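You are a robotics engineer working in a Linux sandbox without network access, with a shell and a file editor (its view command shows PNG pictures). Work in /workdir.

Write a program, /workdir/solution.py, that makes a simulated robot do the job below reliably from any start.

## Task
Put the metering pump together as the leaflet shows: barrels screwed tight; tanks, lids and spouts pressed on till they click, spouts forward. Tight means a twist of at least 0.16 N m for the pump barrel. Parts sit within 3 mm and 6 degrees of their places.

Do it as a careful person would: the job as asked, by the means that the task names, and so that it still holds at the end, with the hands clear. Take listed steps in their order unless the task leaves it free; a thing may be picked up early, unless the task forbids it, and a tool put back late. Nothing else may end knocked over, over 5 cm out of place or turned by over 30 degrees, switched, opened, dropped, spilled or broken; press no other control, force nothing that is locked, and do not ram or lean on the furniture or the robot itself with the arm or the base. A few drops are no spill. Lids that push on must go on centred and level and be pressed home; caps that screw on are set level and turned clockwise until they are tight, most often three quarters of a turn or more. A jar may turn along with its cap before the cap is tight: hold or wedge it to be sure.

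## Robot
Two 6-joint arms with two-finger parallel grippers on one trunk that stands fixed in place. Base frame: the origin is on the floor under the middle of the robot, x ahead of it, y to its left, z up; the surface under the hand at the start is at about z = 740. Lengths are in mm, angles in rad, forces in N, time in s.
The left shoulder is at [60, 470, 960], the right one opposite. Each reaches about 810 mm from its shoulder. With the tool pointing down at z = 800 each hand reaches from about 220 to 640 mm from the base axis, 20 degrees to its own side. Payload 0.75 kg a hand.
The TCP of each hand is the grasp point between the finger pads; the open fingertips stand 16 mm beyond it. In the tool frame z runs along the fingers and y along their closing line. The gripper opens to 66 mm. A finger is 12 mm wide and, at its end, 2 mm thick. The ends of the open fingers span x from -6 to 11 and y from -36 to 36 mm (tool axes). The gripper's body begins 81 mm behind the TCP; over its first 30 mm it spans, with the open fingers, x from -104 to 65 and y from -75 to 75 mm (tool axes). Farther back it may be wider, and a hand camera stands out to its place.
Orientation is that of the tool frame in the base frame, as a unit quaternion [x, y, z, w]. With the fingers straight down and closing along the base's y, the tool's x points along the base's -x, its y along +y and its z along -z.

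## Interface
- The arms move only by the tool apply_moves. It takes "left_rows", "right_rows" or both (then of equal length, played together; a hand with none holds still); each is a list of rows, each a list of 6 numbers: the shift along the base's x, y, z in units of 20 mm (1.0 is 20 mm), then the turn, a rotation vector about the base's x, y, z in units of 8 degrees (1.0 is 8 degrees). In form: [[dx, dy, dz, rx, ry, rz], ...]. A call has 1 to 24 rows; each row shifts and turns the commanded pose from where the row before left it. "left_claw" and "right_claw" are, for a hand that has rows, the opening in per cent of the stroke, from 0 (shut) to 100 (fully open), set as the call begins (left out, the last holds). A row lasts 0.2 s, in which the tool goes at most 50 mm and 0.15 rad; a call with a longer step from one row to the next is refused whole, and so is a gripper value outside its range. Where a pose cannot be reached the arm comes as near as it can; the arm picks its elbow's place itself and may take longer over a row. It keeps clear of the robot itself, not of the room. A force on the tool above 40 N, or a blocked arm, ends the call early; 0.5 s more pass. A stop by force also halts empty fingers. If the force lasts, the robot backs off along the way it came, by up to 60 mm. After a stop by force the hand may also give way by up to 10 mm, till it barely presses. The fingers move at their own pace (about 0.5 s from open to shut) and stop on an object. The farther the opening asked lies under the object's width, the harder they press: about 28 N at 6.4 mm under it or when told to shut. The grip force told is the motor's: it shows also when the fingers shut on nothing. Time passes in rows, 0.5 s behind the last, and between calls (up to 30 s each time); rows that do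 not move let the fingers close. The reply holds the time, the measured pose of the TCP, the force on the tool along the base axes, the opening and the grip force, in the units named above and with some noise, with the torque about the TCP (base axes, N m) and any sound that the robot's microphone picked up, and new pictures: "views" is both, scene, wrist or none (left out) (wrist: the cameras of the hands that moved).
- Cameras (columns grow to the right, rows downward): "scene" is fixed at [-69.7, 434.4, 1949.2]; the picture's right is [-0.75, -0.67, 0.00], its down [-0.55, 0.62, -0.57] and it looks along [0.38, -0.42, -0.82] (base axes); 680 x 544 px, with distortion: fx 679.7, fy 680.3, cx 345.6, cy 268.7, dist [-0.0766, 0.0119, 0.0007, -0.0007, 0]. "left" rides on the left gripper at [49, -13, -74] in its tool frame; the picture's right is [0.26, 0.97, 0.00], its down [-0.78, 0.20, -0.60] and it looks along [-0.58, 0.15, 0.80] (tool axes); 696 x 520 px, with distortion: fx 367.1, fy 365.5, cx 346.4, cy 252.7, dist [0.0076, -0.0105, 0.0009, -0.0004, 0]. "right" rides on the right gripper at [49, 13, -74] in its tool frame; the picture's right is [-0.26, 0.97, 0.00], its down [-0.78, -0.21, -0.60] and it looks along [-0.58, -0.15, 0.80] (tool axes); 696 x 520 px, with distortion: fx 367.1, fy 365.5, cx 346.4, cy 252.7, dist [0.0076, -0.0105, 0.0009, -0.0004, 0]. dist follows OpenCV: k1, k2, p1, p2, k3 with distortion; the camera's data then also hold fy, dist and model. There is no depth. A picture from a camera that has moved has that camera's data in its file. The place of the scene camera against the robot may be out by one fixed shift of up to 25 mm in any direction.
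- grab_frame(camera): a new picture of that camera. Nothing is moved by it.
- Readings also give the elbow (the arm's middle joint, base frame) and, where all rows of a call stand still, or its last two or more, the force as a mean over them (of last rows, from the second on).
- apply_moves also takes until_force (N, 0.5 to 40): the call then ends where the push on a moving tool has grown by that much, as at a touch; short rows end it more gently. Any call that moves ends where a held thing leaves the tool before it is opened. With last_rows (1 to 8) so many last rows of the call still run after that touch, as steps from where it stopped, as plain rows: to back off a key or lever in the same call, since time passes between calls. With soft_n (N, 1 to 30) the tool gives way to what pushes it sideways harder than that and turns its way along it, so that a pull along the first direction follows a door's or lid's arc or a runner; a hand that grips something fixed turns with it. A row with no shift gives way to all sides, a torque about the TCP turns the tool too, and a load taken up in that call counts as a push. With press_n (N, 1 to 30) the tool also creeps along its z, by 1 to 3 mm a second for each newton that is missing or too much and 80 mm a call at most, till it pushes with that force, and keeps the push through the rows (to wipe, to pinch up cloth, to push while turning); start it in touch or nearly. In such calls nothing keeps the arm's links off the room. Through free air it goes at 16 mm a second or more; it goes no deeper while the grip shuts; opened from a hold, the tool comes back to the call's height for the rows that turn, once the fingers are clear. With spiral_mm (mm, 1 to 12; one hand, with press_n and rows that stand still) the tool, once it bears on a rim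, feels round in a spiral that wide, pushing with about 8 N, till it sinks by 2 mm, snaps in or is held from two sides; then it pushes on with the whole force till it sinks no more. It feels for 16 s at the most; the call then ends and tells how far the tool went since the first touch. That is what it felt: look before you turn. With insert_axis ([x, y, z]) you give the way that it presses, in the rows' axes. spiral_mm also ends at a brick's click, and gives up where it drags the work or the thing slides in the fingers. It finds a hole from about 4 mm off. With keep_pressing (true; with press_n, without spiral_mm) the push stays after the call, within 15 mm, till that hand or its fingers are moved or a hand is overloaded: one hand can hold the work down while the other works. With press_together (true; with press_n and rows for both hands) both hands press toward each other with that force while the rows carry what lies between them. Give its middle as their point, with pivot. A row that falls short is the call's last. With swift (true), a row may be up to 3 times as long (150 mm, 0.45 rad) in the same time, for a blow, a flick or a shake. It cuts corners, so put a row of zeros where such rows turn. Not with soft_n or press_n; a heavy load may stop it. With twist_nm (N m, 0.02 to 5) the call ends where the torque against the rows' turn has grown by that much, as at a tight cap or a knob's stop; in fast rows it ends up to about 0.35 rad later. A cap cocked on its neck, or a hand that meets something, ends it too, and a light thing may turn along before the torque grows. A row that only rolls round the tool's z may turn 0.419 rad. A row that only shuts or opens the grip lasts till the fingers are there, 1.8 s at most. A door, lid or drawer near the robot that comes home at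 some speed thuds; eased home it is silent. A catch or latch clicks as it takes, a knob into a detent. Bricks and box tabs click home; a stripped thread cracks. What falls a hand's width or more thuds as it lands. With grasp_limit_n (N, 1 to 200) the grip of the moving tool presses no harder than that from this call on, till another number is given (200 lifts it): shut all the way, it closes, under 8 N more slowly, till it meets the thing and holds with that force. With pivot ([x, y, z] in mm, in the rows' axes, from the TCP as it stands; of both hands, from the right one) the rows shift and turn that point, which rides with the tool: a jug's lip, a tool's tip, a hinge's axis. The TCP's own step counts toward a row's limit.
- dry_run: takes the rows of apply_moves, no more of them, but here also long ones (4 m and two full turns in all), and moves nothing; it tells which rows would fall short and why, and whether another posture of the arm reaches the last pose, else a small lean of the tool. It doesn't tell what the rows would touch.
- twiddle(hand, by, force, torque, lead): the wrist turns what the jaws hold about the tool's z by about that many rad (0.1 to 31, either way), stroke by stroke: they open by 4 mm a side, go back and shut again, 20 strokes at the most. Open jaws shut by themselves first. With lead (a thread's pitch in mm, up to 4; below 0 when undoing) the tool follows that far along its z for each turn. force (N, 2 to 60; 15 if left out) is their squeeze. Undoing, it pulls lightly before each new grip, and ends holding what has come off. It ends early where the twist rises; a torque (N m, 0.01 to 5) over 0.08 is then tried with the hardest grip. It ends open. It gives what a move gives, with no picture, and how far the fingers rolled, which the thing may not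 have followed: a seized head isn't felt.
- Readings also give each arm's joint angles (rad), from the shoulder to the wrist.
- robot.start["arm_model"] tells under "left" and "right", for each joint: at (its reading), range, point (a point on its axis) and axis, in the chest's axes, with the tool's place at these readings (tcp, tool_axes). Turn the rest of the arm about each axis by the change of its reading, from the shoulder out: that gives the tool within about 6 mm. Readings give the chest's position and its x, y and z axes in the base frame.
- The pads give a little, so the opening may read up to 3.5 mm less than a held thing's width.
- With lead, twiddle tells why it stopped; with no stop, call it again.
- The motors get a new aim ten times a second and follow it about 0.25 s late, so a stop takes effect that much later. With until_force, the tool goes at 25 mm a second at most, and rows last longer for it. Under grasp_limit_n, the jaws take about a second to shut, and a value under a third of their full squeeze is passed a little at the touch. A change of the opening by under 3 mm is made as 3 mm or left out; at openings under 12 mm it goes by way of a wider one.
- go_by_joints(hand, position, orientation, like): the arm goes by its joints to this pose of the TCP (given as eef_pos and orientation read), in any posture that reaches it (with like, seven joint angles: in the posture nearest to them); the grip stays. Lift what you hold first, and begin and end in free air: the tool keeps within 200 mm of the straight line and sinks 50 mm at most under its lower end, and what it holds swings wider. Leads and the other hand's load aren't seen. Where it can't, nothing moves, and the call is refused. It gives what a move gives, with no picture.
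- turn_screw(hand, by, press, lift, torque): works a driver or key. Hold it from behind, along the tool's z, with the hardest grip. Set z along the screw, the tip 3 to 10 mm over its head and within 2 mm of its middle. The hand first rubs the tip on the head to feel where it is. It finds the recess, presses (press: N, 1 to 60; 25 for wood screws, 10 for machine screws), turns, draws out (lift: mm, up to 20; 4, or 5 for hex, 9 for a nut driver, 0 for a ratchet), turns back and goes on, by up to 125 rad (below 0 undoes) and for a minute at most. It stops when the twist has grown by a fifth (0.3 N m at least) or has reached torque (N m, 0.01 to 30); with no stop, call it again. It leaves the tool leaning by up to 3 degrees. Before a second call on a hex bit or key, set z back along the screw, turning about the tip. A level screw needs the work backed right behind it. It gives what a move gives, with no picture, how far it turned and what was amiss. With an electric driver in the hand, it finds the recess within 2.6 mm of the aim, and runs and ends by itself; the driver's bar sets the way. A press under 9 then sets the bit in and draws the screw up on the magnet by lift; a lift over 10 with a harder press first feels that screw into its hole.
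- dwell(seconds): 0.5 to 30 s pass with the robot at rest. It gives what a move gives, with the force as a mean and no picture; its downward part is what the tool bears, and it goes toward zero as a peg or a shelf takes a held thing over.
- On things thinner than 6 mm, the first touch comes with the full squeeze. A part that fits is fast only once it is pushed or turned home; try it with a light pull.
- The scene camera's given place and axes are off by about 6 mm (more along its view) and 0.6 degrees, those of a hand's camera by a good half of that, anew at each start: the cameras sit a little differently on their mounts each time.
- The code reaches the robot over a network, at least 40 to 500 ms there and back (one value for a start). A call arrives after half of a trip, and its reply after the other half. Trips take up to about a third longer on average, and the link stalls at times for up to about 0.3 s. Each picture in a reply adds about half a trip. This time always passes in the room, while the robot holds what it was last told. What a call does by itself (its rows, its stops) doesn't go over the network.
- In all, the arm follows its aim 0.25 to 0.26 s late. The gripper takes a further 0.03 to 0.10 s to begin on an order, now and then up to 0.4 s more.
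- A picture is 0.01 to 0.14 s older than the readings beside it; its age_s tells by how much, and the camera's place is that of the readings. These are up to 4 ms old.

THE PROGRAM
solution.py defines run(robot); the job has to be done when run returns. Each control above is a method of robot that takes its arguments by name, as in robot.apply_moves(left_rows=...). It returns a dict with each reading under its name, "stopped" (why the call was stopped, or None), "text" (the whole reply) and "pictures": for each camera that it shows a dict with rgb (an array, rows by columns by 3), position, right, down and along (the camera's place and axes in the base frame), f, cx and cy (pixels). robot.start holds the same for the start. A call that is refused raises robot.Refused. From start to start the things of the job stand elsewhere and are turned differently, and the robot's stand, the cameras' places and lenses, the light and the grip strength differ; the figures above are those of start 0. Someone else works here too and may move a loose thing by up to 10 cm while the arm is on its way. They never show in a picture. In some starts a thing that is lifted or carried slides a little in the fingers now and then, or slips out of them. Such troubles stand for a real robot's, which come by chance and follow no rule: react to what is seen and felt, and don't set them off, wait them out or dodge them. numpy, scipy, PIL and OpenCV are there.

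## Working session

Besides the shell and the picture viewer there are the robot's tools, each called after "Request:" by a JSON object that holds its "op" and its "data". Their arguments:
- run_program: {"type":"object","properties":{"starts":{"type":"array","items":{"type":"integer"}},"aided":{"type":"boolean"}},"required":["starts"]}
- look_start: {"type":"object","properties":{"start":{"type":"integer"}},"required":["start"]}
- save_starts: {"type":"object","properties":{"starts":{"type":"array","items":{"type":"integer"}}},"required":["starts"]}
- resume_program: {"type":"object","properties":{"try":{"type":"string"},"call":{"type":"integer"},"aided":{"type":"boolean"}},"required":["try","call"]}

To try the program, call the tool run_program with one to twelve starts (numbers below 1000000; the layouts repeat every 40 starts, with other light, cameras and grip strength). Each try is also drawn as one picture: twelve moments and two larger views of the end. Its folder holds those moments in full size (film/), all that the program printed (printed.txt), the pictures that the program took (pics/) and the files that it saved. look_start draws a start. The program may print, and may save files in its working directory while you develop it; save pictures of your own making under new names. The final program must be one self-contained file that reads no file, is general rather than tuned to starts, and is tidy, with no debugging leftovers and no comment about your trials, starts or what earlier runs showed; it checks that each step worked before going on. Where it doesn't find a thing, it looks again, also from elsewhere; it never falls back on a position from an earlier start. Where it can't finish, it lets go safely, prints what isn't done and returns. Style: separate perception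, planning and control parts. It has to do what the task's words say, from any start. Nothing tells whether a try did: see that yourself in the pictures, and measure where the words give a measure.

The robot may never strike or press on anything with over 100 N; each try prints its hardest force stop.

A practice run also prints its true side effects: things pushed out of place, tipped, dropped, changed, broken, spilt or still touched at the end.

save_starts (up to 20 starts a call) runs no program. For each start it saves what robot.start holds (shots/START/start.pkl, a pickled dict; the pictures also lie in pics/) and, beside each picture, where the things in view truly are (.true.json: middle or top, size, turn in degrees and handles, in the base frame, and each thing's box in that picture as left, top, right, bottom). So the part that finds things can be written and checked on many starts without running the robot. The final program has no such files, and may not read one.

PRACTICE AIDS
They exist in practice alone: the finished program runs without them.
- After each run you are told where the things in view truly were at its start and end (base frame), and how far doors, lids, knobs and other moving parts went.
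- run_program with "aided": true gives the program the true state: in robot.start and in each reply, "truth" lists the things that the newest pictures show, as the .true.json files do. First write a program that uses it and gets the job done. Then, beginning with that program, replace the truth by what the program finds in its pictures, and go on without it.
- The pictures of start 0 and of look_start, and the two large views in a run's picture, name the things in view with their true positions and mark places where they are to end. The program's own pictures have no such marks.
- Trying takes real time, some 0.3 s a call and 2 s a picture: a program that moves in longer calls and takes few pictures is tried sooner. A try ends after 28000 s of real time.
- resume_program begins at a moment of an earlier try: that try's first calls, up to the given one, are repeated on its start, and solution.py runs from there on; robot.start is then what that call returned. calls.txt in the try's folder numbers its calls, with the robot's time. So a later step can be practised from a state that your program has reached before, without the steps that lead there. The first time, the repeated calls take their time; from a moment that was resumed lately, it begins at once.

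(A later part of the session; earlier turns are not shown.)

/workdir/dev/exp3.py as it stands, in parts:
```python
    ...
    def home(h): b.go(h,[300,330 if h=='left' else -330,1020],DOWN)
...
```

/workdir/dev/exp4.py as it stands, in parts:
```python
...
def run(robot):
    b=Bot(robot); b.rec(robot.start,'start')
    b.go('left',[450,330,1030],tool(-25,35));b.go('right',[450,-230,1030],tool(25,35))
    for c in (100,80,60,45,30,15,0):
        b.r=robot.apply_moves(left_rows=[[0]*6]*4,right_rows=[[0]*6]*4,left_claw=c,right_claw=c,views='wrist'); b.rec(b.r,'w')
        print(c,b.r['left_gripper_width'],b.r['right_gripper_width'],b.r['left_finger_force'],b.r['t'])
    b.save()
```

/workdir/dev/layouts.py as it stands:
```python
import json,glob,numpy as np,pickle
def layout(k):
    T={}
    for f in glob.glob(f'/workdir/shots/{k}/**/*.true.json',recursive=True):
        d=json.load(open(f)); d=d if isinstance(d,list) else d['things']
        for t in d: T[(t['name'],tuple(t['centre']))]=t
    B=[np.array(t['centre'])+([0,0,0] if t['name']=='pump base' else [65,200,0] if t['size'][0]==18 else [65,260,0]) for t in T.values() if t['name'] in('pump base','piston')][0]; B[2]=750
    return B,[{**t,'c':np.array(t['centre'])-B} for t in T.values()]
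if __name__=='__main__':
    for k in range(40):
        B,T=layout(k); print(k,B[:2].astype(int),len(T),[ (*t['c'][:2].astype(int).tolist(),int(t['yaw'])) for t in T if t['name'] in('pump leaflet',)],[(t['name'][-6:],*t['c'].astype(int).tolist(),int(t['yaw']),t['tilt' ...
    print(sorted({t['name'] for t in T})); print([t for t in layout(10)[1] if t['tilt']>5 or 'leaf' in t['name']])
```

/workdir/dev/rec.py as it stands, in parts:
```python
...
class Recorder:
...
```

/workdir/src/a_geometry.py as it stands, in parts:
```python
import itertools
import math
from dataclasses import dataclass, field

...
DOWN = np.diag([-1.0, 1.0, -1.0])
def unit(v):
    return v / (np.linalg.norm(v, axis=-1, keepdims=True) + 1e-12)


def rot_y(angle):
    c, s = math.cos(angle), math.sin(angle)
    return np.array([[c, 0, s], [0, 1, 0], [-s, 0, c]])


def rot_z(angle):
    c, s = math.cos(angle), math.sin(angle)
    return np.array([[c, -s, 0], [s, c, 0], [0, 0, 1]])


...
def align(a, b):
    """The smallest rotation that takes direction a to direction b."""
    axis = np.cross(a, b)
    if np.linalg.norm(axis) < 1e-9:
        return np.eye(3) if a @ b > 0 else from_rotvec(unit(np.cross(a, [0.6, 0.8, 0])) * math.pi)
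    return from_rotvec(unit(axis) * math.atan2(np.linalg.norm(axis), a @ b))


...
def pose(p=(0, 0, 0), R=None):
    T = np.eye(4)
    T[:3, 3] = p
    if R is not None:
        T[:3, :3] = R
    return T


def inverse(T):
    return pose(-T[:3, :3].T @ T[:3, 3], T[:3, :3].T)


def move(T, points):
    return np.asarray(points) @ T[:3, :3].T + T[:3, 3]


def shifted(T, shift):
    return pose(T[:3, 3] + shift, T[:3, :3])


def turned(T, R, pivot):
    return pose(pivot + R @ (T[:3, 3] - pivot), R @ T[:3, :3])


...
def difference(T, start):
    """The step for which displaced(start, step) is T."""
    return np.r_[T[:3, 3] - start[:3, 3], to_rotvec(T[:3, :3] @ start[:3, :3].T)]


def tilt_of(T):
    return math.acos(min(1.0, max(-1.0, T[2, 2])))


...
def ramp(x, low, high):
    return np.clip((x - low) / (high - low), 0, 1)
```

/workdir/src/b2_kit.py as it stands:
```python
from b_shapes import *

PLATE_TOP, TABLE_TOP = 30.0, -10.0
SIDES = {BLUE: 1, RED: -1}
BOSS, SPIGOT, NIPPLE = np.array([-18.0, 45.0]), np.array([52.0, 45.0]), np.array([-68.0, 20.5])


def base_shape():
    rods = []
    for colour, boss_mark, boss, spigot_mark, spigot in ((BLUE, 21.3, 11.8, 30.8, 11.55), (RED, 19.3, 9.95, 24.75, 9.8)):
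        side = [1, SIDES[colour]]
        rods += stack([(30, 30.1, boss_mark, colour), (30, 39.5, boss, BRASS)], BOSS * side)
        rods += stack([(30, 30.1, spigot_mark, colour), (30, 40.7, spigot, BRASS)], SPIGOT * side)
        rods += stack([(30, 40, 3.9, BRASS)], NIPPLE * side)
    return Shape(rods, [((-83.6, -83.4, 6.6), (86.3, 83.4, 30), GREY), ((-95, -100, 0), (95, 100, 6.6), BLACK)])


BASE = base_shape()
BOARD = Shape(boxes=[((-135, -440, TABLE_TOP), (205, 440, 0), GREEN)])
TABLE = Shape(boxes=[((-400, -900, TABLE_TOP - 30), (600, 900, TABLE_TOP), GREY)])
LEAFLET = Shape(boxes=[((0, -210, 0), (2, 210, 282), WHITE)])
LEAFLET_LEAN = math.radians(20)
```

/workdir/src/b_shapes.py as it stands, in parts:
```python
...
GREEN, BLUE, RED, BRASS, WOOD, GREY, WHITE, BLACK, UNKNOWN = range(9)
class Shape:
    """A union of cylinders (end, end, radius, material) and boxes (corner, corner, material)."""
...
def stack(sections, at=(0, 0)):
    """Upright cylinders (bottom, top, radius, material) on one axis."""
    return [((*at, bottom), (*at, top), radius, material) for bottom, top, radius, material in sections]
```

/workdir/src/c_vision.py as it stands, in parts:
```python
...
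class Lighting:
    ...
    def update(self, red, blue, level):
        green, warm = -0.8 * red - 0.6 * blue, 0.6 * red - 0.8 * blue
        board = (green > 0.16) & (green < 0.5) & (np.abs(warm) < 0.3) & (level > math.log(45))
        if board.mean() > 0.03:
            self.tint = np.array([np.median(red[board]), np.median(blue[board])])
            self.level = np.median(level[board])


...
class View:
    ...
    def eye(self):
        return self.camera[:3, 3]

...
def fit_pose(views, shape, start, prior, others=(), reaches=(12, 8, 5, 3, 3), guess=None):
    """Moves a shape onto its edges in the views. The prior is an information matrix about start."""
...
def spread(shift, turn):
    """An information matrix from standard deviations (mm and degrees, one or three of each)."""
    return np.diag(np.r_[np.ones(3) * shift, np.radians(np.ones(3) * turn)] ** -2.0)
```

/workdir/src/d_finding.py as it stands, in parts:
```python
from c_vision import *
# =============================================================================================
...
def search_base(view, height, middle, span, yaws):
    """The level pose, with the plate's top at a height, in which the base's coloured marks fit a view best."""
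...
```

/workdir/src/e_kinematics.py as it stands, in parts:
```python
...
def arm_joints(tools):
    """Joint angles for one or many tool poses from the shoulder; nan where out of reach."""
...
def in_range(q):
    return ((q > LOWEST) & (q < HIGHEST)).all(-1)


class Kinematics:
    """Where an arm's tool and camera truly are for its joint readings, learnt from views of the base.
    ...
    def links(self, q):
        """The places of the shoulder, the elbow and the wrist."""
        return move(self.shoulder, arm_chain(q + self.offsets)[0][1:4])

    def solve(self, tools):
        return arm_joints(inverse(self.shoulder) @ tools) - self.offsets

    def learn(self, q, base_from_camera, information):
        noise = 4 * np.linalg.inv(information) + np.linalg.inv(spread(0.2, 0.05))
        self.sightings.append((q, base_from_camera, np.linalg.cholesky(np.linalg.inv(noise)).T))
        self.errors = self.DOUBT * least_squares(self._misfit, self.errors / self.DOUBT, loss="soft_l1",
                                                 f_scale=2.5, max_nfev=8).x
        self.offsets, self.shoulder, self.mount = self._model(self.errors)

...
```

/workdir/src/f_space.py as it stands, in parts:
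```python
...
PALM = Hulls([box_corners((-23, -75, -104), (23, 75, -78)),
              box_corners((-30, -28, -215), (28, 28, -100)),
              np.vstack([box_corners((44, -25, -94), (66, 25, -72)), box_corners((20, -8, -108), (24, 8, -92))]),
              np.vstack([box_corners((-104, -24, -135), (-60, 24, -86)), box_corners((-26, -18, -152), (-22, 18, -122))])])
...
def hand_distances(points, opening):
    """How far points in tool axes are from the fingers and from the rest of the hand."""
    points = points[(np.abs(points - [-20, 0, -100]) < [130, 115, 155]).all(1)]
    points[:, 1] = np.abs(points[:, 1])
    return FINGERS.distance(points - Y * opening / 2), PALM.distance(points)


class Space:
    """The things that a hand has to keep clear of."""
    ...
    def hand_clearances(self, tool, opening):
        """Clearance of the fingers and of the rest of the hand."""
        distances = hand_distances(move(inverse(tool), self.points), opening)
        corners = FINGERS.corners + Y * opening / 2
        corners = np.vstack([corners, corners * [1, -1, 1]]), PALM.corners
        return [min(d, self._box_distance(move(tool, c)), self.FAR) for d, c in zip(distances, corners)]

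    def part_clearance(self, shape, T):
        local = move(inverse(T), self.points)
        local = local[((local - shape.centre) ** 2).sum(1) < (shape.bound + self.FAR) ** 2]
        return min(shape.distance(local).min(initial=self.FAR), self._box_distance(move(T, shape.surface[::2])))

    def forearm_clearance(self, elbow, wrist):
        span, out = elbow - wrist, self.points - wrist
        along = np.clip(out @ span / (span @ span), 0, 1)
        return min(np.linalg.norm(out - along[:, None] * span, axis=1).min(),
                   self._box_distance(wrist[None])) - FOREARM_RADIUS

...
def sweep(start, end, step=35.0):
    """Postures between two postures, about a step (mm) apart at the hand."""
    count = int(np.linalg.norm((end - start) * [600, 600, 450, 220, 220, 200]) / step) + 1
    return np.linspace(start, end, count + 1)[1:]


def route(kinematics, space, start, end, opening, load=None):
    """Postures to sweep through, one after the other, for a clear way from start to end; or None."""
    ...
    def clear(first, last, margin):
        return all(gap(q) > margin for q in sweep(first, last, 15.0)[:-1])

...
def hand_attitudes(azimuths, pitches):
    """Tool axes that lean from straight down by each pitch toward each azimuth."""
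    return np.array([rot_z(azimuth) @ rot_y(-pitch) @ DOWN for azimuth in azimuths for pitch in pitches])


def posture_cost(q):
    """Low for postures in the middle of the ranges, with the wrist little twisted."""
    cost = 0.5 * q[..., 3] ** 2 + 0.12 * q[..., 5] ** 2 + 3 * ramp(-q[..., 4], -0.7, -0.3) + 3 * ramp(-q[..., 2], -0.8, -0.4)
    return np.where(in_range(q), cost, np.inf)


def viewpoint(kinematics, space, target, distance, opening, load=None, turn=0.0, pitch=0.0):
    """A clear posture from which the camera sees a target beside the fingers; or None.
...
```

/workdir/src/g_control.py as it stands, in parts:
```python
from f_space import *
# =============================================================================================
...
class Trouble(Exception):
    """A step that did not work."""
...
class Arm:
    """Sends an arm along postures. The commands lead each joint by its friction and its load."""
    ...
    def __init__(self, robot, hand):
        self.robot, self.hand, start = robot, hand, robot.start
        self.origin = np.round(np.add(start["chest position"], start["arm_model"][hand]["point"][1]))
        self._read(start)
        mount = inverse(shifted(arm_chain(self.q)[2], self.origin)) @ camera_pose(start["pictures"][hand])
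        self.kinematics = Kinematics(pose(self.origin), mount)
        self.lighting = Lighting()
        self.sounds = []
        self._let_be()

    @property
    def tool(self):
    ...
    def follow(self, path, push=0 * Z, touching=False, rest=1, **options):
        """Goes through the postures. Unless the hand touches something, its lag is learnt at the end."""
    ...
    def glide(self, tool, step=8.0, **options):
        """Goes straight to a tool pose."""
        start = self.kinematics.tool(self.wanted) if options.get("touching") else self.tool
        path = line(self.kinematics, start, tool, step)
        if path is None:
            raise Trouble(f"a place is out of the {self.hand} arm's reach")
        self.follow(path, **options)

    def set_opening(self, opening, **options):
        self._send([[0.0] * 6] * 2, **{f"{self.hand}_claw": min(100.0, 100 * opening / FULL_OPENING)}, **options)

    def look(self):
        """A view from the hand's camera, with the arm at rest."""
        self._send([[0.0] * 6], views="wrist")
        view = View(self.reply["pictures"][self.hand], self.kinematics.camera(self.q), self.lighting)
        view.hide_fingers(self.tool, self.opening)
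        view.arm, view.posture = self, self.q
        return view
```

```bash
cd /workdir && cat >> src/b2_kit.py <<'EOF'


@dataclass(eq=False)
class Kind:
    """A kind of part. Its frame has the origin in the middle of its foot and z along its axis."""
    name: str
    family: str
    colour: int
    shape: Shape
    grips: list             # (height on the axis, width there, depth beyond the TCP)
    seat: float             # height of its foot over the foot of what it goes on
    entry: float            # how far it slides in before it is home
    push: float             # N that seat it
    round: bool = True


def barrel(name, colour, radius, bore):
    shape = Shape(stack([(0, 11, radius + 2.1, colour), (11, 57.5, radius, colour), (57.5, 57.6, bore, BLACK)]))
    return Kind(name, "barrel", colour, shape, [(44, 2 * radius, 3), (32, 2 * radius, 6)], PLATE_TOP, 9.5, 6)


def tank(name, colour, radius):
    shape = Shape(stack([(0, 13.6, radius, colour), (13.6, 94.2, radius, WHITE), (94.2, 94.3, radius - 3.1, UNKNOWN)]))
    return Kind(name, "tank", colour, shape, [(72, 2 * radius, 3), (56, 2 * radius, 6)], PLATE_TOP, 33, 26)


def lid(name, colour, radius):
    shape = Shape(stack([(0, 6.7, radius - 6, colour), (6.7, 16.5, radius, colour), (16.5, 19, radius - 1.8, colour)]))
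    return Kind(name, "lid", colour, shape, [(13, 2 * radius, 9)], 88, 7, 26)


def piston(name, colour, radius):
    shape = Shape(stack([(0, 12, radius - 0.2, colour), (12, 16, radius, BLACK), (16, 21, radius - 0.2, colour),
                         (21, 60.7, 3.9, GREY), (60.7, 74.5, 5.9, colour), (74.5, 90.3, 2.95, GREY)]))
    return Kind(name, "piston", colour, shape, [(67, 12, 6)], 12, 46, 10)


def strainer():
    shape = Shape(stack([(0, 13, 5.8, BRASS), (13, 29.4, 5.8, GREY), (29.4, 32.6, 5.8, BRASS)]))
    return Kind("strainer", "strainer", BRASS, shape, [(27, 12, 8), (24, 12, 13)], 28, 13, 8)


def yoke():
    holes = [rod for side in (1, -1) for rod in stack([(14.6, 14.7, 3.66, BLACK)], (0, 44.6 * side))]
    shape = Shape(stack([(14.6, 26, 7, BLACK), (26, 36.8, 16.6, BLACK), (36.8, 39.5, 15, BLACK)]) + holes,
                  [((-10.7, -57.4, 0), (10.7, 57.4, 14.3), GREEN), ((-10.7, -57.4, 14.3), (10.7, 57.4, 14.6), GREY)])
    return Kind("yoke", "yoke", BLACK, shape, [(31, 34, 7)], 75, 16, 15, round=False)


def spout():
    tube = [(-out, 0, height) for out, height in
            ((0, 23.7), (0, 55), (3.1, 62.3), (10.5, 65.4), (41.4, 65.4), (46, 63.5), (47.9, 58.9), (47.9, 49.7))]
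    shape = Shape(stack([(0, 23.7, 9.85, BLACK)]) + [(a, b, 3, GREY) for a, b in zip(tube, tube[1:])])
    return Kind("spout", "spout", BLACK, shape, [(15, 20, 7), (44, 6, 4)], PLATE_TOP, 10, 26, round=False)


STRAINER, YOKE, SPOUT = strainer(), yoke(), spout()
LEAFLET_STEPS = [
    [barrel("blue barrel", BLUE, 16.25, 9.95), barrel("red barrel", RED, 14.25, 7.45)],
    [STRAINER, STRAINER],
    [tank("resin tank", BLUE, 28), tank("hardener tank", RED, 22)],
    [lid("blue lid", BLUE, 28.8), lid("red lid", RED, 22.8)],
    [piston("blue piston", BLUE, 9), piston("red piston", RED, 6.8)],
    [YOKE],
    [SPOUT, SPOUT]]
EOF
cat > src/f2_plan.py <<'EOF'
from f_space import *
# =============================================================================================
# Planning: grasps and transfers
# =============================================================================================

FULL_OPENING = 66.0
TURNS = np.array([pose(R=rot_z(angle)) for angle in np.radians(np.arange(0, 360, 15))])


@dataclass(eq=False)
class Grasp:
    tool: np.ndarray        # in the part's frame
    point: np.ndarray       # between the pads, in the part's frame
    width: float
    cost: float = 0.0
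    back: float = 0.0       # how far the open hand has to draw back to be clear of the part

    @property
    def opening(self):
        return min(self.width + 14, FULL_OPENING)

    def standoff(self, tools):
        return tools @ pose(-Z * self.back)


@dataclass(eq=False)
class Station:
    """Where a part can be taken or left, in any of some poses that are as good as one another."""
    poses: np.ndarray
    lift: float             # how far straight up the part has to go from there
    swing: float = 0.0      # how far clockwise the hand has to be able to turn it there
    cost: float = 0.0

    def stages(self, part_poses, grasp_tools):
        """The tool's poses while it holds the part here."""
        tools = part_poses @ grasp_tools
        turns = np.linspace(0, -self.swing, 4)[1:] if self.swing else []
        return [tools, pose(Z * self.lift) @ tools] + [part_poses @ pose(R=rot_z(a)) @ grasp_tools for a in turns]


@functools.cache
def grasps_of(kind):
    """Ways to take a part, with the fingers closing across its axis."""
    azimuths = [0] if kind.round else np.radians(np.arange(0, 360, 15))
    pitches = np.radians(np.arange(-170, 181, 10) if kind.round else [-45, -30, -15, 0, 15, 30, 40, 50, 60, 75, 90, 110])
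    grasps = []
    for rank, (height, width, depth) in enumerate(kind.grips):
        for attitude in hand_attitudes(azimuths, pitches):
            pitch = math.acos(min(1, -attitude[2, 2]))
            grasp = Grasp(pose(Z * height - attitude[:, 2] * depth, attitude), Z * height, width, 0.3 * rank + 0.7 * pitch ** 2)
            points = move(inverse(grasp.tool), kind.shape.surface)
            fingers, palm = hand_distances(points, width)
            if fingers < -0.8 or palm < 6:
                continue
            for grasp.back in range(10, 130, 10):
                gap = min(hand_distances(points + Z * grasp.back, grasp.opening))
                if gap < 3 or gap > 18:
                    break
            if gap > 18:
                grasps.append(grasp)
    return grasps


def reach_costs(kinematics, station, grasps):
    """For each grasp and each pose of the station, how awkward it is to reach (inf if it cannot be)."""
    stages = station.stages(station.poses[None], np.array([grasp.tool for grasp in grasps])[:, None])
    stages.append(stages[0] @ np.array([pose(-Z * grasp.back) for grasp in grasps])[:, None])
    postures = kinematics.solve(np.array(stages))
    lowest = (stages[0][..., 2, :3] @ PALM.corners.T).min(-1) + stages[0][..., 2, 3]
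    steady = (np.abs(postures - postures[0]) < 1.2 + station.swing).all((0, 3))
    costs = np.full((len(grasps), len(TURNS)), np.inf)
    costs[:, :len(station.poses)] = np.where(steady & (lowest > TABLE_TOP), posture_cost(postures).max(0), np.inf)
    return costs


def crowding_cost(kinematics, space, tools, opening):
    """How tight it is for the hand in some poses (inf if it would touch)."""
    cost = 0.0
    for tool in tools:
        fingers, palm = space.hand_clearances(tool, opening)
        if fingers < 2 or palm < 7 or space.forearm_clearance(*kinematics.links(kinematics.solve(tool))[1:]) < 10:
            return np.inf
        cost = max(cost, ramp(-fingers, -8, 0) + 2 * ramp(-palm, -20, -5))
    return cost


@dataclass
class Visit:
    """An arm with a grasp at a station."""
    arm: object
    grasp: Grasp
    station: Station
    pose: np.ndarray        # of the part

    @property
    def tool(self):
        return self.pose @ self.grasp.tool


class Transfer:
    """Finds how to bring a part to its seat, setting it down on the way where one grasp will not do."""

    def __init__(self, arms, kind, space, held=None):
        self.space, self.kind, self.held = space, kind, held
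        self.grasps = {arm: grasps_of(kind) + ([held[1]] if held and held[0] is arm else []) for arm in arms}
        self.holds = [(arm, grasp) for arm in arms for grasp in self.grasps[arm]]
        self.grasp_costs = np.array([grasp.cost for _, grasp in self.holds])
        self.stations, self.costs, self.best, self.checked = [], [], [], set()

    def plan(self, start, seat, find_rests):
        """The visits that take up and put down the part on the first leg of its way; or None."""
        self._add([start, seat])
        if self.held:
            self.best[0][:] = [0 if hold == self.held else np.inf for hold in self.holds]
        for stops in range(3):
            if stops == 1:
                self._add(find_rests())
            while chain := self._cheapest_chain(stops):
                if all(self._confirm(*link) for link in chain[bool(self.held):]):
                    return self._visit(*chain[0]), self._visit(*chain[1])
        return None

    def _add(self, stations):
        for station in stations:
            self.stations.append(station)
            self.costs.append(np.vstack([reach_costs(arm.kinematics, station, grasps) for arm, grasps in self.grasps.items()]))
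            self.best.append(self.costs[-1].min(1))

    def _cheapest_chain(self, stops):
        """Pairs of indices (station, hold) for each taking and leaving, as far as the costs are known."""
        rests = np.array(self.best[2:]).reshape(-1, len(self.holds))
        if stops and not len(rests):
            return None
        to_go, levels = self.best[1] + self.grasp_costs, []
        for _ in range(stops):
            leave = rests + to_go
            arrive = rests + (leave.min(1) + [station.cost for station in self.stations[2:]])[:, None]
            levels.insert(0, (arrive, leave))
            to_go = arrive.min(0) + self.grasp_costs
        hold = (self.best[0] + to_go).argmin()
        if np.isinf(self.best[0][hold] + to_go[hold]):
            return None
        chain = [(0, hold)]
        for arrive, leave in levels:
            rest = arrive[:, hold].argmin()
            chain += [(rest + 2, hold), (rest + 2, hold := leave[rest].argmin())]
        return chain + [(1, hold)]

    def _visit(self, station, hold):
        return Visit(*self.holds[hold], self.stations[station], self.stations[station].poses[self.costs[station][hold].argmin()])

    def _confirm(self, station, hold):
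        """Adds the cost of crowding to a visit; true once the cheapest way to make it has been checked."""
        costs = self.costs[station][hold]
        if (station, hold, costs.argmin()) in self.checked:
            return True
        self.checked.add((station, hold, costs.argmin()))
        visit = self._visit(station, hold)
        tools = visit.station.stages(visit.pose, visit.grasp.tool) + [visit.grasp.standoff(visit.tool)]
        costs[costs.argmin()] += crowding_cost(visit.arm.kinematics, self.space, tools, visit.grasp.opening)
        self.best[station][hold] = costs.min()
        return False
EOF
sed -i 's/^import itertools/import functools\nimport itertools/' src/a_geometry.py
sed -i 's/^from f_space import \*/from f2_plan import */; /^FULL_OPENING = 66.0$/,+1d' src/g_control.py; sed -n 1,12p src/g_control.py
cat > dev/fake.py <<'EOF'
"dev: layouts from truth for offline planning"
from rec import *
from layouts import layout
from g_control import *
KINDS={k.name:k for s in LEAFLET_STEPS for k in s}
def kind_of(t):
    n,s=t['name'],t['size'][0]
    return KINDS.get({'pump barrel':'blue barrel' if s>35 else 'red barrel','tank lid':'blue lid' if s>50 else 'red lid','piston':'blue piston' if s>15 else 'red piston'}.get(n,n))
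def true_pose(t):
    k=kind_of(t); c=np.array(t['c'],float); yaw=np.radians(t['yaw']); tilt=np.radians(t['tilt'])
    if k is SPOUT and tilt<0.3: R=rot_z(yaw+np.pi/2); return pose(np.r_[c[:2],t['foot_top_z'][0]-750]+R[:,0]*21,R)
    if k is YOKE and tilt<0.3: return pose(np.r_[c[:2],t['foot_top_z'][0]-750],rot_z(yaw+np.pi/2))
    if tilt<0.05: return pose(np.r_[c[:2],t['foot_top_z'][0]-750])
    R=rot_z(0)@rot_y(tilt); return pose(c-R[:,2]*t['size'][2]/2,R)
RACK=Shape(boxes=[((-85,-400,0),(-45,-180,12),WOOD)])
class FakeArm:
    def __init__(s,h,B): s.hand=h; s.kinematics=Kinematics(pose(np.array([60,470 if h=='left' else -470,960.])-B),pose())
EOF
cat > dev/t_plan.py <<'EOF'
from fake import *
def seat(kind,side):
    f=kind.family; s=np.array([1,side]); 
    xy={'barrel':BOSS*s,'piston':BOSS*s,'yoke':BOSS*[1,0],'spout':NIPPLE*s}.get(f,SPIGOT*s)
    z=kind.seat+{'lid':30,'piston':30,'yoke':42}.get(f,0); T=pose([*xy,z])
    return Station(T@TURNS if kind.round else T@TURNS[::12] if kind is YOKE else T[None],kind.entry+8,np.radians(60) if f=='barrel' else 0)
for kd in KINDS.values(): t=time.time(); print(kd.name,len(grasps_of(kd)),round(time.time()-t,2),end='; ')
for k in map(int,sys.argv[1:]):
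    B,T=layout(k); arms=[FakeArm(h,B) for h in('left','right')]
    parts=[[kind_of(t),true_pose(t),False] for t in T if kind_of(t)]
    leaf=[t for t in T if 'leaflet' in t['name']]; fixed=[(BASE,pose()),(BOARD,pose()),(TABLE,pose()),(RACK,pose()),(LEAFLET,pose([245,0,-10],rot_y(LEAFLET_LEAN)))]
    print('\n==',k,B[:2],end=' ')
    for step in LEAFLET_STEPS:
        sides=[1,-1] if B[1]<0 else [-1,1]
        if step[0] is SPOUT: sides=[-1,1]
        for side in sides[:len(step)]:
            kind=step[0 if side>0 or len(step)==1 else 1]; P=[p for p in parts if p[0] is kind and not p[2]]
            if not P: continue
            p=P[0]; space=Space(fixed+[(o[0].shape,o[1]) for o in parts if o is not p]); S=seat(kind,side); txt=''; t0=time.time()
            def rests():
                if kind is SPOUT: return [Station((p[1]@t)[None],20) for t in TURNS[::2]]
                out=[]
                for x in(-90,-20,50,120):
                    for y in(-330,-250,-170,170,250,330):
                        if space.part_clearance(Shape(stack([(14,60,50,0)])),pose([x,y,0]))<5: continue
                        out.append(Station(pose([x,y,0])@TURNS,20))
                        if tilt_of(p[1])>1: out+=[Station(pose([x,y,kind.shape.radius.max()])@t@pose(R=rot_y(np.pi/2))@pose(-kind.shape.centre)@TURNS,20,cost=2) for t in TURNS[::3]]
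                return out
            for leg in range(3):
                r=Transfer(arms,kind,space).plan(Station(p[1]@TURNS if kind.round else p[1][None],25),S,rests)
                if r is None: txt+='FAIL'; break
                a,b=r; p[1]=b.pose; G=a.grasp.tool; txt+=f"{a.arm.hand[0]}{np.degrees(np.arctan2(-G[2,0],-G[2,2])):.0f}"+('t' if a.grasp.width==6 else '')
                if b.station is S: break
                txt+='>'
            p[1]=S.poses[0]; p[2]=True
            print(f"{kind.family[:3]}{'+' if side>0 else '-'}:{txt}"+(f"({time.time()-t0:.0f}s)" if time.time()-t0>1.5 else ''),end=' ',flush=True)
EOF
cd dev && time python t_plan.py 0 5 8 9 17 24 10 4 13 6 26 38
```

```text
from f2_plan import *
# =============================================================================================
# Control: moving an arm with soft joints
# =============================================================================================


class Trouble(Exception):
    """A step that did not work."""


def camera_pose(picture):
    axes = np.array([picture["right"], picture["down"], picture["along"]]).T
blue barrel 72 0.05; red barrel 72 0.05; strainer 72 0.02; resin tank 66 0.13; hardener tank 70 0.09; blue lid 36 0.03; red lid 36 0.02; blue piston 36 0.02; red piston 36 0.02; yoke 256 0.24; spout 336 0.23; 
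== 0 [ 435. -100.] bar+:l20 bar-:r-0 str+:r20 str-:r-0 tan+:r20 tan-:r-0 lid+:l40 lid-:r-0 pis+:r-0 pis-:r-0 yok+:l40 spo-:FAIL spo+:l-45t 
== 5 [385. 150.] bar-:l-40 bar+:l-0 str-:l20 str+:r10>l10 tan-:r-40 tan+:l-0 lid-:r40 lid+:l-0 pis-:l20 pis+:l10 yok-:l-0 spo-:l15t spo+:l15t 
== 8 [585. -50.] bar+:FAIL bar-:r50>r30 str+:FAIL str-:r40 tan+:l50 tan-:r40 lid+:l50 lid-:r40 pis+:r40 pis-:r20 yok+:l50 spo-:FAIL spo+:l30 
== 9 [535. -50.] bar+:l30 bar-:r20 str+:r40>l40 str-:r20 tan+:l40 tan-:r30 lid+:l40 lid-:r30 pis+:r30 pis-:r10 yok+:l-45 spo-:FAIL spo+:l30t 
== 17 [ 385. -150.] bar+:r-0 bar-:r-10 str+:r-0 str-:r-0 tan+:l40 tan-:r-0 lid+:l40 lid-:r-10 pis+:r-0 pis-:r-10 yok+:l40 spo-:l-0t>r40t spo+:l30 
== 24 [385. 150.] bar-:r30 bar+:l-0 str-:r-40 str+:r10>l10 tan-:r40 tan+:l-0 lid-:r40 lid+:l-0 pis-:l20 pis+:l10 yok-:l-0 spo-:l15t spo+:l-30t 
== 10 [ 435. -100.] bar+:r20 bar-:FAIL str+:r10 str-:r-0 tan+:l40 tan-:r120>r50 lid+:l40 lid-:r-0 pis+:r-0 pis-:r-0 yok+:l40 spo-:FAIL spo+:l-45t 
== 4 [435. 100.] bar-:r20 bar+:FAIL str-:r30 str+:r10>l30 tan-:r40 tan+:l-0 lid-:r50 lid+:l-0 pis-:r30 pis+:l20 yok-:l-0 spo-:l-0t spo+:l-30t 
== 13 [435.   0.] bar-:FAIL bar+:l-0 str-:r-20 str+:r40 tan-:r20 tan+:l20 lid-:r20 lid+:l20 pis-:r-0 pis+:r20 yok-:l15 spo-:l-30t spo+:l15t 
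== 6 [485. -50.] bar+:l20 bar-:r-0 str+:r30 str-:FAIL tan+:l30 tan-:r20 lid+:l30 lid-:r20 pis+:r20 pis-:r-0 yok+:l30 spo-:l-45t spo+:l15t 
== 26 [435. 100.] bar-:r20 bar+:FAIL str-:r30 str+:r-20>l30 tan-:r-40 tan+:l-0 lid-:r40 lid+:l-0 pis-:r30 pis+:l20 yok-:l-0 spo-:l15t spo+:l15t 
== 38 [ 435. -100.] bar+:l20 bar-:FAIL str+:r30 str-:r-10 tan+:l30 tan-:r-0 lid+:l30 lid-:r-0 pis+:r-0 pis-:r-0 yok+:l40 spo-:FAIL spo+:l15t>l40t 
real	0m15.233s
user	0m19.251s
sys	0m0.255s
```

```bash
cd /workdir && python - <<'EOF'
s=open('src/f2_plan.py').read()
s=s.replace('''    cost: float = 0.0
    back: float = 0.0       # how far the open hand has to draw back to be clear of the part

    @property
    def opening(self):
        return min(self.width + 14, FULL_OPENING)
''','''    opening: float          # of the fingers on their way to and from the part
    back: float             # how far the open hand has to draw back to be clear of the part
    cost: float
''')
a=s.index('@functools.cache'); b=s.index('def reach_costs')
s=s[:a]+'''def way_back(points, width):
    """An opening, and a distance to draw back, that free the hand from a part's points; or None."""
    for opening in np.minimum(width + np.array([14, 22, 30]), FULL_OPENING):
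        for back in range(0, 130, 10):
            gap = min(hand_distances(points + Z * back, opening))
            if gap > 18:
                return opening, back
            if gap < 3.5:
                break
    return None


@functools.cache
def grasps_of(kind):
    """Ways to take a part, with the fingers closing across its axis."""
    azimuths = [0] if kind.round else np.radians(np.arange(0, 360, 15))
    pitches = np.radians(np.arange(-170, 181, 10) if kind.round else [-45, -30, -15, 0, 15, 30, 40, 50, 60, 75, 90, 110])
    grasps = []
    for rank, (height, width, depth) in enumerate(kind.grips):
        for attitude in hand_attitudes(azimuths, pitches):
            tool = pose(Z * height - attitude[:, 2] * depth, attitude)
            points = move(inverse(tool), kind.shape.surface)
            fingers, palm = hand_distances(points, width)
            if fingers > -0.8 and palm > 6 and (way := way_back(points, width)):
                pitch = math.acos(min(1, -attitude[2, 2]))
                grasps.append(Grasp(tool, Z * height, width, *way, 0.3 * rank + 0.7 * pitch ** 2))
    return grasps


'''+s[b:]
open('src/f2_plan.py','w').write(s)
s=open('dev/t_plan.py').read()
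s=s.replace("r=Transfer(arms,kind,space).plan(","tr=Transfer(arms,kind,space); r=tr.plan(").replace("txt+='FAIL'; break","txt+=f'FAIL{p[1][:3,3].astype(int)}{[int(np.isfinite(b).sum()) for b in tr.best[:2]]}'; break")
s=s.replace("pose([245,0,-10],rot_y(LEAFLET_LEAN))","pose([305,0,-10],rot_y(LEAFLET_LEAN))")
open('dev/t_plan.py','w').write(s)
EOF
cd dev && python t_plan.py 0 8 9 17 10 4 13 6 26 38
```

```text
blue barrel 72 0.06; red barrel 72 0.05; strainer 72 0.02; resin tank 66 0.15; hardener tank 70 0.1; blue lid 36 0.04; red lid 36 0.03; blue piston 36 0.02; red piston 36 0.02; yoke 250 0.28; spout 336 0.26; 
== 0 [ 435. -100.] bar+:l20 bar-:r-0 str+:r20 str-:r-0 tan+:r20 tan-:r-0 lid+:l40 lid-:r-0 pis+:r-0 pis-:r-0 yok+:l40 spo-:l15>l40 spo+:l-45t 
== 8 [585. -50.] bar+:FAIL[140 197   0][0, 4] bar-:r50>r30 str+:FAIL[   1 -191    0][16, 13] str-:r40 tan+:l50 tan-:r40 lid+:l50 lid-:r40 pis+:r40 pis-:r20 yok+:l50 spo-:FAIL[162 263   0][4, 75] spo+:l30 
== 9 [535. -50.] bar+:l30 bar-:r20 str+:r40>l40 str-:r20 tan+:l40 tan-:r30 lid+:l40 lid-:r30 pis+:r30 pis-:r10 yok+:l-45 spo-:l-0t>l40 spo+:l30t 
== 17 [ 385. -150.] bar+:r-0 bar-:r-10 str+:r-0 str-:r-0 tan+:l40 tan-:r-0 lid+:l40 lid-:r-10 pis+:r-0 pis-:r-10 yok+:l40 spo-:r50 spo+:l30 
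== 10 [ 435. -100.] bar+:r20 bar-:r120>r50 str+:r10 str-:r-0 tan+:l40 tan-:r120>r50 lid+:l40 lid-:r-0 pis+:r-0 pis-:r-0 yok+:l40 spo-:l-45 spo+:l-45t 
== 4 [435. 100.] bar-:r20 bar+:l120>l-40 str-:r30 str+:r10>l30 tan-:r40 tan+:l-0 lid-:r50 lid+:l-0 pis-:r30 pis+:l20 yok-:l-0 spo-:l-0t spo+:l-30t 
== 13 [435.   0.] bar-:r130>r50 bar+:l-0 str-:r-20 str+:r40 tan-:r20 tan+:l20 lid-:r20 lid+:l20 pis-:r-0 pis+:r20 yok-:l15 spo-:l-30t spo+:l15t 
== 6 [485. -50.] bar+:l20 bar-:r-0 str+:r30 str-:FAIL[ 207 -211   -4][0, 38] tan+:l30 tan-:r20 lid+:l30 lid-:r20 pis+:r20 pis-:r-0 yok+:l30 spo-:l-45t spo+:l15t 
== 26 [435. 100.] bar-:r20 bar+:l120>l-40 str-:r30 str+:r-20>l30 tan-:r-40 tan+:l-0 lid-:r40 lid+:l-0 pis-:r30 pis+:l20 yok-:l-0 spo-:l15t spo+:l15t 
== 38 [ 435. -100.] bar+:l20 bar-:r110>r50 str+:r30 str-:r-10 tan+:l30 tan-:r-0 lid+:l30 lid-:r-0 pis+:r-0 pis-:r-0 yok+:l40 spo-:l-0t>l40 spo+:l15t>l40t 
```

```bash
cd /workdir && cat >> src/c_vision.py <<'EOF'
def spread_about(T, frame, shift, turn):
    """The same for a pose T, with the deviations given about the origin and the axes of another frame."""
    axes, lever = frame[:3, :3].T, frame[:3, 3] - T[:3, 3]
    change = np.block([[axes, axes @ np.cross(np.eye(3), lever).T], [0 * axes, axes]])
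    return change.T @ spread(shift, turn) @ change
EOF
cat > src/c2_world.py <<'EOF'
from c_vision import *
# =============================================================================================
# What is known of the table
# =============================================================================================


@dataclass(eq=False)
class Part:
    kind: Kind
    pose: np.ndarray = None     # None while it is not known, or in a hand
    side: int = 0               # of the pump on which it has been mounted: 1 left, -1 right
    mounted: bool = False


class World:
    """Poses are in the frame that the pump base had when it was first seen."""

    def __init__(self):
        self.base = pose()
        self.fixtures = [(BOARD, pose()), (TABLE, pose())]
        self.parts = [Part(kind) for step in LEAFLET_STEPS for kind in step]

    def bodies(self, *without):
        placed = [(part.kind.shape, part.pose) for part in self.parts if part.pose is not None and part not in without]
        return [(BASE, self.base)] + self.fixtures + placed

    def supports(self, kind, side):
        """The mounted parts that a part goes on; none for one that goes on the base."""
        below = {"lid": "tank", "piston": "barrel", "yoke": "piston"}.get(kind.family)
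        return [part for part in self.parts if part.mounted and part.kind.family == below and side in (0, part.side)]

    def seat(self, kind, side):
        """The pose in which a part is home."""
        supports = self.supports(kind, side)
        if not supports:
            socket = {"barrel": BOSS, "spout": NIPPLE}.get(kind.family, SPIGOT)
            return self.base @ pose([*socket * [1, side], kind.seat])
        mouths = [move(part.pose, Z * (kind.seat + kind.entry)) for part in supports]
        across = (mouths[0] - mouths[1]) * supports[0].side if len(mouths) > 1 else self.base[:3, 1]
        return pose(np.mean(mouths, 0) - Z * kind.entry, rot_z(math.atan2(-across[0], across[1])))
EOF
sed -i 's/^from c_vision import \*/from c2_world import */' src/d_finding.py
cat >> src/g_control.py <<'EOF'

    def steer(self, tool, point, **options):
        """Goes straight to a tool pose, making up at a point (in tool axes) for the lag of the wrist."""
        lag = (self.tool - self.kinematics.tool(self.wanted))[:3, :3] @ point
        self.glide(shifted(tool, -0.6 * lag), **options)

    def settle(self, tool, point=0 * Z, tolerance=0.5):
        """Steers to a tool pose again and again until the point is in its place."""
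        for _ in range(5):
            self.steer(tool, point)
            miss = move(self.tool, point) - move(tool, point)
            trace('    settle', miss, np.degrees(difference(self.tool, tool)[3:])) #dev
            if np.linalg.norm(miss * [1, 1, 0.5]) < tolerance:
                return
EOF
cat >> src/a_geometry.py <<'EOF'
def trace(*a): pass #dev
EOF
python - <<'EOF'
s=open('/workdir/src/a_geometry.py').read()
s=s.replace("def trace(*a): pass #dev\n","TRACE=[] #dev\ndef trace(*a): [f(*a) for f in TRACE] #dev\n")
open('/workdir/src/a_geometry.py','w').write(s)
EOF
cat > src/h_hands.py <<'EOF'
from g_control import *
# =============================================================================================
# Control: taking, carrying and leaving parts
# =============================================================================================


class Hands:
    """Both arms, of which one works at a time while the other is parked."""

    def __init__(self, robot, world):
        self.arms, self.world = [Arm(robot, hand) for hand in ("left", "right")], world
        self.arm = None         # the one that is not parked
        self.part = None        # what it holds
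        self.grasp = None

    @property
    def hold(self):
        """The held part's pose in tool axes."""
        return inverse(self.grasp.tool)

    @property
    def load(self):
        return (self.part.kind.shape, self.hold) if self.part else None

    @property
    def held_pose(self):
        return self.arm.tool @ self.hold

    def travel(self, arm, posture):
        if self.arm not in (None, arm):
            self.park()
        self.arm = arm
        way = route(arm.kinematics, Space(self.world.bodies()), arm.q, posture, arm.opening, self.load)
        if way is None:
            raise Trouble(f"there is no clear way for the {arm.hand} arm")
        arm.follow(np.vstack([sweep(*leg) for leg in zip([arm.q, *way], way)]))

    def park(self):
        if self.arm:
            self.travel(self.arm, self.arm.parked)
        self.arm = None

    def take(self, part, visit):
        arm, grasp = visit.arm, visit.grasp
        arm.set_opening(grasp.opening)
        self.travel(arm, arm.kinematics.solve(grasp.standoff(visit.tool)))
        view = arm.look()
        fit = fit_pose([view], part.kind.shape, visit.pose, spread([5, 5, 0.5], [0.5, 0.5, 3]), self.world.bodies(part))
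        trace('  before grasp', round(fit.share, 2), round(fit.found), difference(fit.pose, visit.pose) * [1, 1, 1, 57, 57, 57]) #dev
        tool = fit.pose @ grasp.tool
        arm.glide(tool @ pose(-Z * min(grasp.back, 14)), step=12)
        arm.settle(tool, tolerance=1.0)
        arm.set_opening(0)
        arm.set_opening(0)
        trace('  shut', arm.opening, grasp.width, arm.reply[arm.hand + '_finger_force'], difference(arm.tool, tool) * [1, 1, 1, 57, 57, 57]) #dev
        hold = inverse(arm.tool) @ fit.pose
        hold = turned(hold, align(hold[:3, 2], unit(hold[:3, 2] * [1, 0, 1])), move(hold, grasp.point))
        hold = shifted(hold, -Y * move(hold, grasp.point)[1])
        self.part, self.grasp, part.pose = part, replace(grasp, tool=inverse(hold)), None
        arm.glide(shifted(arm.tool, Z * visit.station.lift), step=5)
        self.check_hold(arm.look())

    def check_hold(self, view):
        tool, start = self.arm.tool, self.held_pose
        prior = spread_about(start, pose(move(start, self.grasp.point), tool[:3, :3]), [2, 0.5, 2], [1, 4, 1.5])
        fit = fit_pose([view], self.part.kind.shape, start, prior, self.world.bodies(), (16, 10, 6, 4, 3, 3))
        trace('  hold', round(fit.share, 2), round(fit.found), difference(inverse(tool) @ fit.pose, self.hold) * [1, 1, 1, 57, 57, 57], self.arm.opening) #dev
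        self.grasp = replace(self.grasp, tool=inverse(fit.pose) @ tool)

    def let_go(self):
        arm, part, grasp = self.arm, self.part, self.grasp
        part.pose, self.part = self.held_pose, None
        arm.set_opening(grasp.opening)
        arm.set_opening(grasp.opening)
        arm.glide(grasp.standoff(part.pose @ grasp.tool), step=8)
EOF
sed -i 's/from dataclasses import dataclass, field/from dataclasses import dataclass, replace/' src/a_geometry.py
python - <<'EOF'
s=open('/workdir/src/g_control.py').read()
s=s.replace("""        self.sounds = []
""","""        self.sounds = []
        outward = rot_z(math.copysign(0.3, self.origin[1]))
        self.parked = arm_joints(pose(outward @ [330, 0, 130], outward @ DOWN))
""")
open('/workdir/src/g_control.py','w').write(s)
EOF
cat > dev/exp8.py <<'EOF'
import sys; sys.path.insert(0,'/workdir/dev')
from fake import *
from h_hands import *
def setup(robot):
    robot=Recorder(robot); log=open('log.txt','w'); TRACE.append(lambda *a:print(f'[{robot.n-1}]',*a,file=log,flush=True))
    W=World(); H=Hands(robot,W); truth={(t['name'],tuple(t['centre'])):t for t in robot.start['truth']}
    for a in H.arms: a.follow(sweep(a.q,a.parked),**{a.hand+'_claw':100})
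    robot.grab_frame(camera='scene'); truth.update({(t['name'],tuple(t['centre'])):t for t in robot.truth})
    B=np.array([t['centre'] for t in truth.values() if t['name']=='pump base'][0],float); B[2]=750; robot.B=B
    for a in H.arms: a.kinematics=Kinematics(shifted(a.kinematics.shoulder,-B),a.kinematics.mount)
    for t in truth.values():
        t['c']=np.array(t['centre'])-B
        if kind_of(t):
            T=true_pose(t)
            if not any(p.pose is not None and np.linalg.norm(p.pose[:3,3]-T[:3,3])<5 for p in W.parts): [p for p in W.parts if p.kind is kind_of(t) and p.pose is None][0].pose=T
    W.fixtures+=[(RACK,pose()),(LEAFLET,pose([245,0,-10],rot_y(LEAFLET_LEAN)))]
    for a in H.arms:
        for turn,pitch,dist in((0,15,360),(-75,10,300),(75,10,300),(0,40,270),(35,-15,300),(-35,25,230)):
            q=viewpoint(a.kinematics,Space(W.bodies()),np.array([0,0,30.]),dist,66,None,np.radians(turn),np.radians(pitch))
            if q is None: continue
            H.travel(a,q); v=a.look(); T=pose()
            if len(a.kinematics.sightings)<4: s,T=search_base(v,30,np.zeros(2),90,np.radians(np.arange(-12,13,3)))
            f=fit_pose([v],BASE,T,spread(30,8),[(BOARD,T)],(25,16,10,6,4,3,3)); trace(a.hand,round(f.share,2),difference(f.pose,pose())*[1,1,1,57,57,57])
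            if f.share>0.6: a.kinematics.learn(a.q,inverse(v.camera)@f.pose,f.information)
    return robot,W,H
def true_now(robot,kind,near):
    c=[(np.linalg.norm(np.array(t['centre'])-robot.B-near),np.array(t['centre'])-robot.B,t['yaw'],t['tilt'],np.array(t['foot_top_z'])-750) for t in robot.truth if kind_of(t) is kind]
    return min(c,key=lambda x:x[0])[1:] if c else None
def station(kind,T,lift,swing=0): return Station(T@TURNS if kind.round else T@TURNS[::12] if kind is YOKE else T[None],lift,swing)
def mount(robot,W,H,part,side):
    kind=part.kind; trace('=====',kind.name,side); seat=station(kind,W.seat(kind,side),kind.entry+9,np.radians(60)*(kind.family=='barrel'))
    a,b=Transfer(H.arms,kind,Space(W.bodies(part))).plan(station(kind,part.pose,25),seat,lambda:[])
    trace(a.arm.hand,'pitch',np.degrees(np.arccos(-a.grasp.tool[2,2])),a.grasp.width); H.take(part,a); arm=H.arm
    a,b=Transfer([arm],kind,Space(W.bodies()),(arm,H.grasp)).plan(seat,seat,lambda:[])
    spin=inverse(W.seat(kind,side))@b.pose
    H.travel(arm,arm.kinematics.solve(shifted(b.tool,Z*(seat.lift+12)))); arm.glide(shifted(b.tool,Z*seat.lift))
    v=arm.look(); H.check_hold(v); held=[(kind.shape,H.held_pose)]
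    f=fit_pose([v],BASE,W.base,spread([1.5,1.5,0.7],[0.2,0.2,0.4]),W.bodies()[1:]+held,(8,5,3,3)); trace('  base',round(f.share,2),round(f.found),difference(f.pose,W.base)*[1,1,1,57,57,57]); W.base=f.pose
    for s in W.supports(kind,side):
        f=fit_pose([v],s.kind.shape,s.pose,spread([1.5,1.5,0.7],[1,1,1]),W.bodies(s)+held,(10,6,4,3,3)); trace('  support',round(f.share,2),round(f.found),difference(f.pose,s.pose)*[1,1,1,57,57,57]); s.pose=f.pose
    goal=W.seat(kind,side)@spin; tool=goal@H.grasp.tool; foot=H.hold[:3,3]
    def state(tag): trace('   ',tag,'at',(H.held_pose-goal)[:3,3],np.degrees(difference(H.held_pose,goal)[3:]),'F',arm.force,'T',arm.torque,arm.opening,arm.sounds); arm.sounds.clear()
    tight=10.7 if kind.family=='tank' else kind.entry
    if kind.family=='tank': arm.settle(shifted(tool,Z*(kind.entry+3)),foot,1)
    h=tight+3; arm.settle(shifted(tool,Z*h),foot); state('start')
    while h>-14:
        h-=2.5; arm.glide(shifted(tool,Z*h),touching=True); state(f'h {h:.1f}')
        if (H.held_pose-goal)[2,3]-h>3: break
    for F in (5,10,15,20,25,30):
        if F>kind.push+5: break
        h=(H.held_pose-goal)[2,3]; arm.glide(shifted(tool,Z*(h-1)),touching=True,push=-Z*F,rest=2); state(f'push {F}')
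    arm.glide(arm.tool,touching=True,push=-Z*3); state('eased'); v=arm.look(); trace('  truth',true_now(robot,kind,goal[:3,3])); H.check_hold(v); state('looked')
    if kind.family=='barrel':
        arm.set_opening(0,grasp_limit_n=14)
        angles=np.radians(np.arange(-120,121,10)); sp=Space(W.bodies())
        def at(a,h): return shifted(goal,Z*h)@pose(R=rot_z(a))@H.grasp.tool
        ok=[in_range(arm.kinematics.solve(at(a,0))) and np.isfinite(crowding_cost(arm.kinematics,sp,[at(a,0)],H.grasp.opening)) for a in angles]
        lo=hi=12
        while lo>0 and ok[lo-1]: lo-=1
        while hi<24 and ok[hi+1]: hi+=1
        trace('  range',lo,hi); k=12; total=0
        while total<1100:
            while k>lo:
                n=min(3,k-lo); h=(H.held_pose-goal)[2,3]
                arm.follow(arm.kinematics.solve(np.array([at(angles[k-i-1],h-0.3) for i in range(n)])),touching=True,push=-Z*4); k-=n; total+=10*n; state(f'turn {total} {np.degrees(angles[k]):.0f}')
            arm.set_opening(H.grasp.opening); arm.set_opening(H.grasp.opening); arm.look(); trace('  truth',true_now(robot,kind,goal[:3,3]))
            arm.follow(arm.kinematics.solve(np.array([at(a,h) for a in angles[lo:hi+1]]))); arm.settle(at(angles[hi],h),tolerance=1); k=hi
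            arm.set_opening(0); arm.set_opening(0); state('regrip')
        arm.set_opening(0,grasp_limit_n=200); grasp=H.grasp; goal=goal@pose(R=rot_z(angles[k]))
    H.let_go(); v=arm.look(); part.side,part.mounted=side,True
    f=fit_pose([v],kind.shape,part.pose,spread(2,2),W.bodies(part),(10,6,4,3,3)); part.pose=f.pose
    trace('  after',round(f.share,2),round(f.found),(f.pose-goal)[:3,3],np.degrees(difference(f.pose,goal)[3:]),'truth',true_now(robot,kind,goal[:3,3]))
def run(robot):
    robot,W,H=setup(robot)
    try:
        for step in LEAFLET_STEPS:
            for k,side in ((1,-1),(0,1)) if len(step)>1 else ((0,0),):
                part=[p for p in W.parts if p.kind is step[k] and not p.mounted][0]
                mount(robot,W,H,part,side)
        H.park()
    except Exception:
        import traceback; trace(traceback.format_exc())
    robot.grab_frame(camera='scene')
EOF
cp dev/exp8.py solution.py; cd dev; python t_plan.py 1 2 3 7 12 14 15 16 18 19 20 21 22 23 25 27 28 29 | tail -18
```

```text
== 1 [ 435. -100.] bar+:l20 bar-:r10 str+:r10 str-:r-0 tan+:l30 tan-:r-0 lid+:l40 lid-:r-0 pis+:r-0 pis-:r-0 yok+:l30 spo-:l40 spo+:l-0t>l-45t 
== 2 [435.  50.] bar-:r10 bar+:l-0 str-:r20 str+:FAIL[ 179 -339    0][24, 36] tan-:r20 tan+:l20 lid-:r-30 lid+:l10 pis-:r10 pis+:r-40 yok-:l-0 spo-:l-0t spo+:l-30t 
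== 3 [485.  50.] bar-:r20 bar+:l-0 str-:r30 str+:FAIL[  79 -139    0][14, 35] tan-:r30 tan+:l20 lid-:r30 lid+:l20 pis-:r20 pis+:r40 yok-:l15 spo-:l-30>l15t spo+:l15t 
== 7 [485.   0.] bar-:r10 bar+:l10 str-:r20 str+:r40>l20 tan-:r30 tan+:l30 lid-:r20 lid+:l20 pis-:r10 pis+:r30 yok-:l-30 spo-:l30t spo+:l15t 
== 12 [435.  50.] bar-:r20 bar+:l-0 str-:r20 str+:FAIL[ 110 -247    0][24, 36] tan-:r20 tan+:l20 lid-:r20 lid+:l10 pis-:r10 pis+:r-40 yok-:l-0 spo-:l15t spo+:l15t 
== 14 [485. -50.] bar+:FAIL[204 172   0][0, 14] bar-:r20 str+:r30 str-:r10 tan+:l30 tan-:r20 lid+:l30 lid-:r20 pis+:r20 pis-:r-0 yok+:l30 spo-:l40t spo+:l15t 
== 15 [435. -50.] bar+:l10 bar-:r-0 str+:r20 str-:r-0 tan+:l30 tan-:r10 lid+:l20 lid-:r10 pis+:r10 pis-:r-0 yok+:l-30 spo-:l-30t spo+:l15t 
== 16 [435. 100.] bar-:r20 bar+:l-0 str-:r30 str+:r10>l30 tan-:r30 tan+:l-0 lid-:r30 lid+:l-0 pis-:r30 pis+:l20 yok-:l-0 spo-:l15t spo+:l15t 
== 18 [ 435. -100.] bar+:l20 bar-:r-0 str+:r-20 str-:r10 tan+:l30 tan-:r-0 lid+:l40 lid-:r-0 pis+:r-0 pis-:r-0 yok+:l40 spo-:l-45 spo+:l-45t 
== 19 [435. 100.] bar-:r20 bar+:l-0 str-:r30 str+:FAIL[  48 -211    0][25, 32] tan-:l20 tan+:l-0 lid-:r40 lid+:l-0 pis-:r30 pis+:l20 yok-:l-0 spo-:l-0t spo+:l15t 
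== 20 [485. -50.] bar+:r20 bar-:r-0 str+:r30 str-:r10 tan+:l30 tan-:r20 lid+:l30 lid-:r20 pis+:r20 pis-:r-0 yok+:l40 spo-:l40 spo+:l15t 
== 21 [485.   0.] bar-:r10 bar+:l10 str-:r20 str+:r40>l20 tan-:r30 tan+:l30 lid-:r20 lid+:l20 pis-:r10 pis+:r30 yok-:l-30 spo-:l15t spo+:l30>l15t 
== 22 [535. -50.] bar+:l30 bar-:r10 str+:FAIL[ -24 -148    0][24, 22] str-:r20 tan+:l40 tan-:r30 lid+:l40 lid-:r30 pis+:r30 pis-:r10 yok+:l50 spo-:l40 spo+:l-45t 
== 23 [485.  50.] bar-:r20 bar+:l-0 str-:r50 str+:FAIL[  34 -394    0][24, 34] tan-:r30 tan+:l20 lid-:r30 lid+:l20 pis-:r20 pis+:r40 yok-:l15 spo-:l-0t spo+:l15t 
== 25 [ 435. -100.] bar+:l20 bar-:r-0 str+:r10 str-:r-10 tan+:l30 tan-:r-0 lid+:l40 lid-:r10 pis+:r-0 pis-:r-0 yok+:l40 spo-:l-45 spo+:l-0t>l-45t 
== 27 [435. 100.] bar-:r20 bar+:l-0 str-:r30 str+:l10 tan-:r30 tan+:l10 lid-:r30 lid+:l-0 pis-:r30 pis+:l20 yok-:l-0 spo-:l15t spo+:l-30t 
== 28 [435. 100.] bar-:r20 bar+:l10 str-:r30 str+:r10>l30 tan-:r-40 tan+:l-0 lid-:r30 lid+:l-0 pis-:r30 pis+:l20 yok-:l-0 spo-:l-0t spo+:l15t 
== 29 [485. -50.] bar+:l20 bar-:r20 str+:r30 str-:r10 tan+:l30 tan-:r20 lid+:l30 lid-:r20 pis+:r20 pis-:r-0 yok+:l30 spo-:l-45t spo+:l15t>l15t 
```

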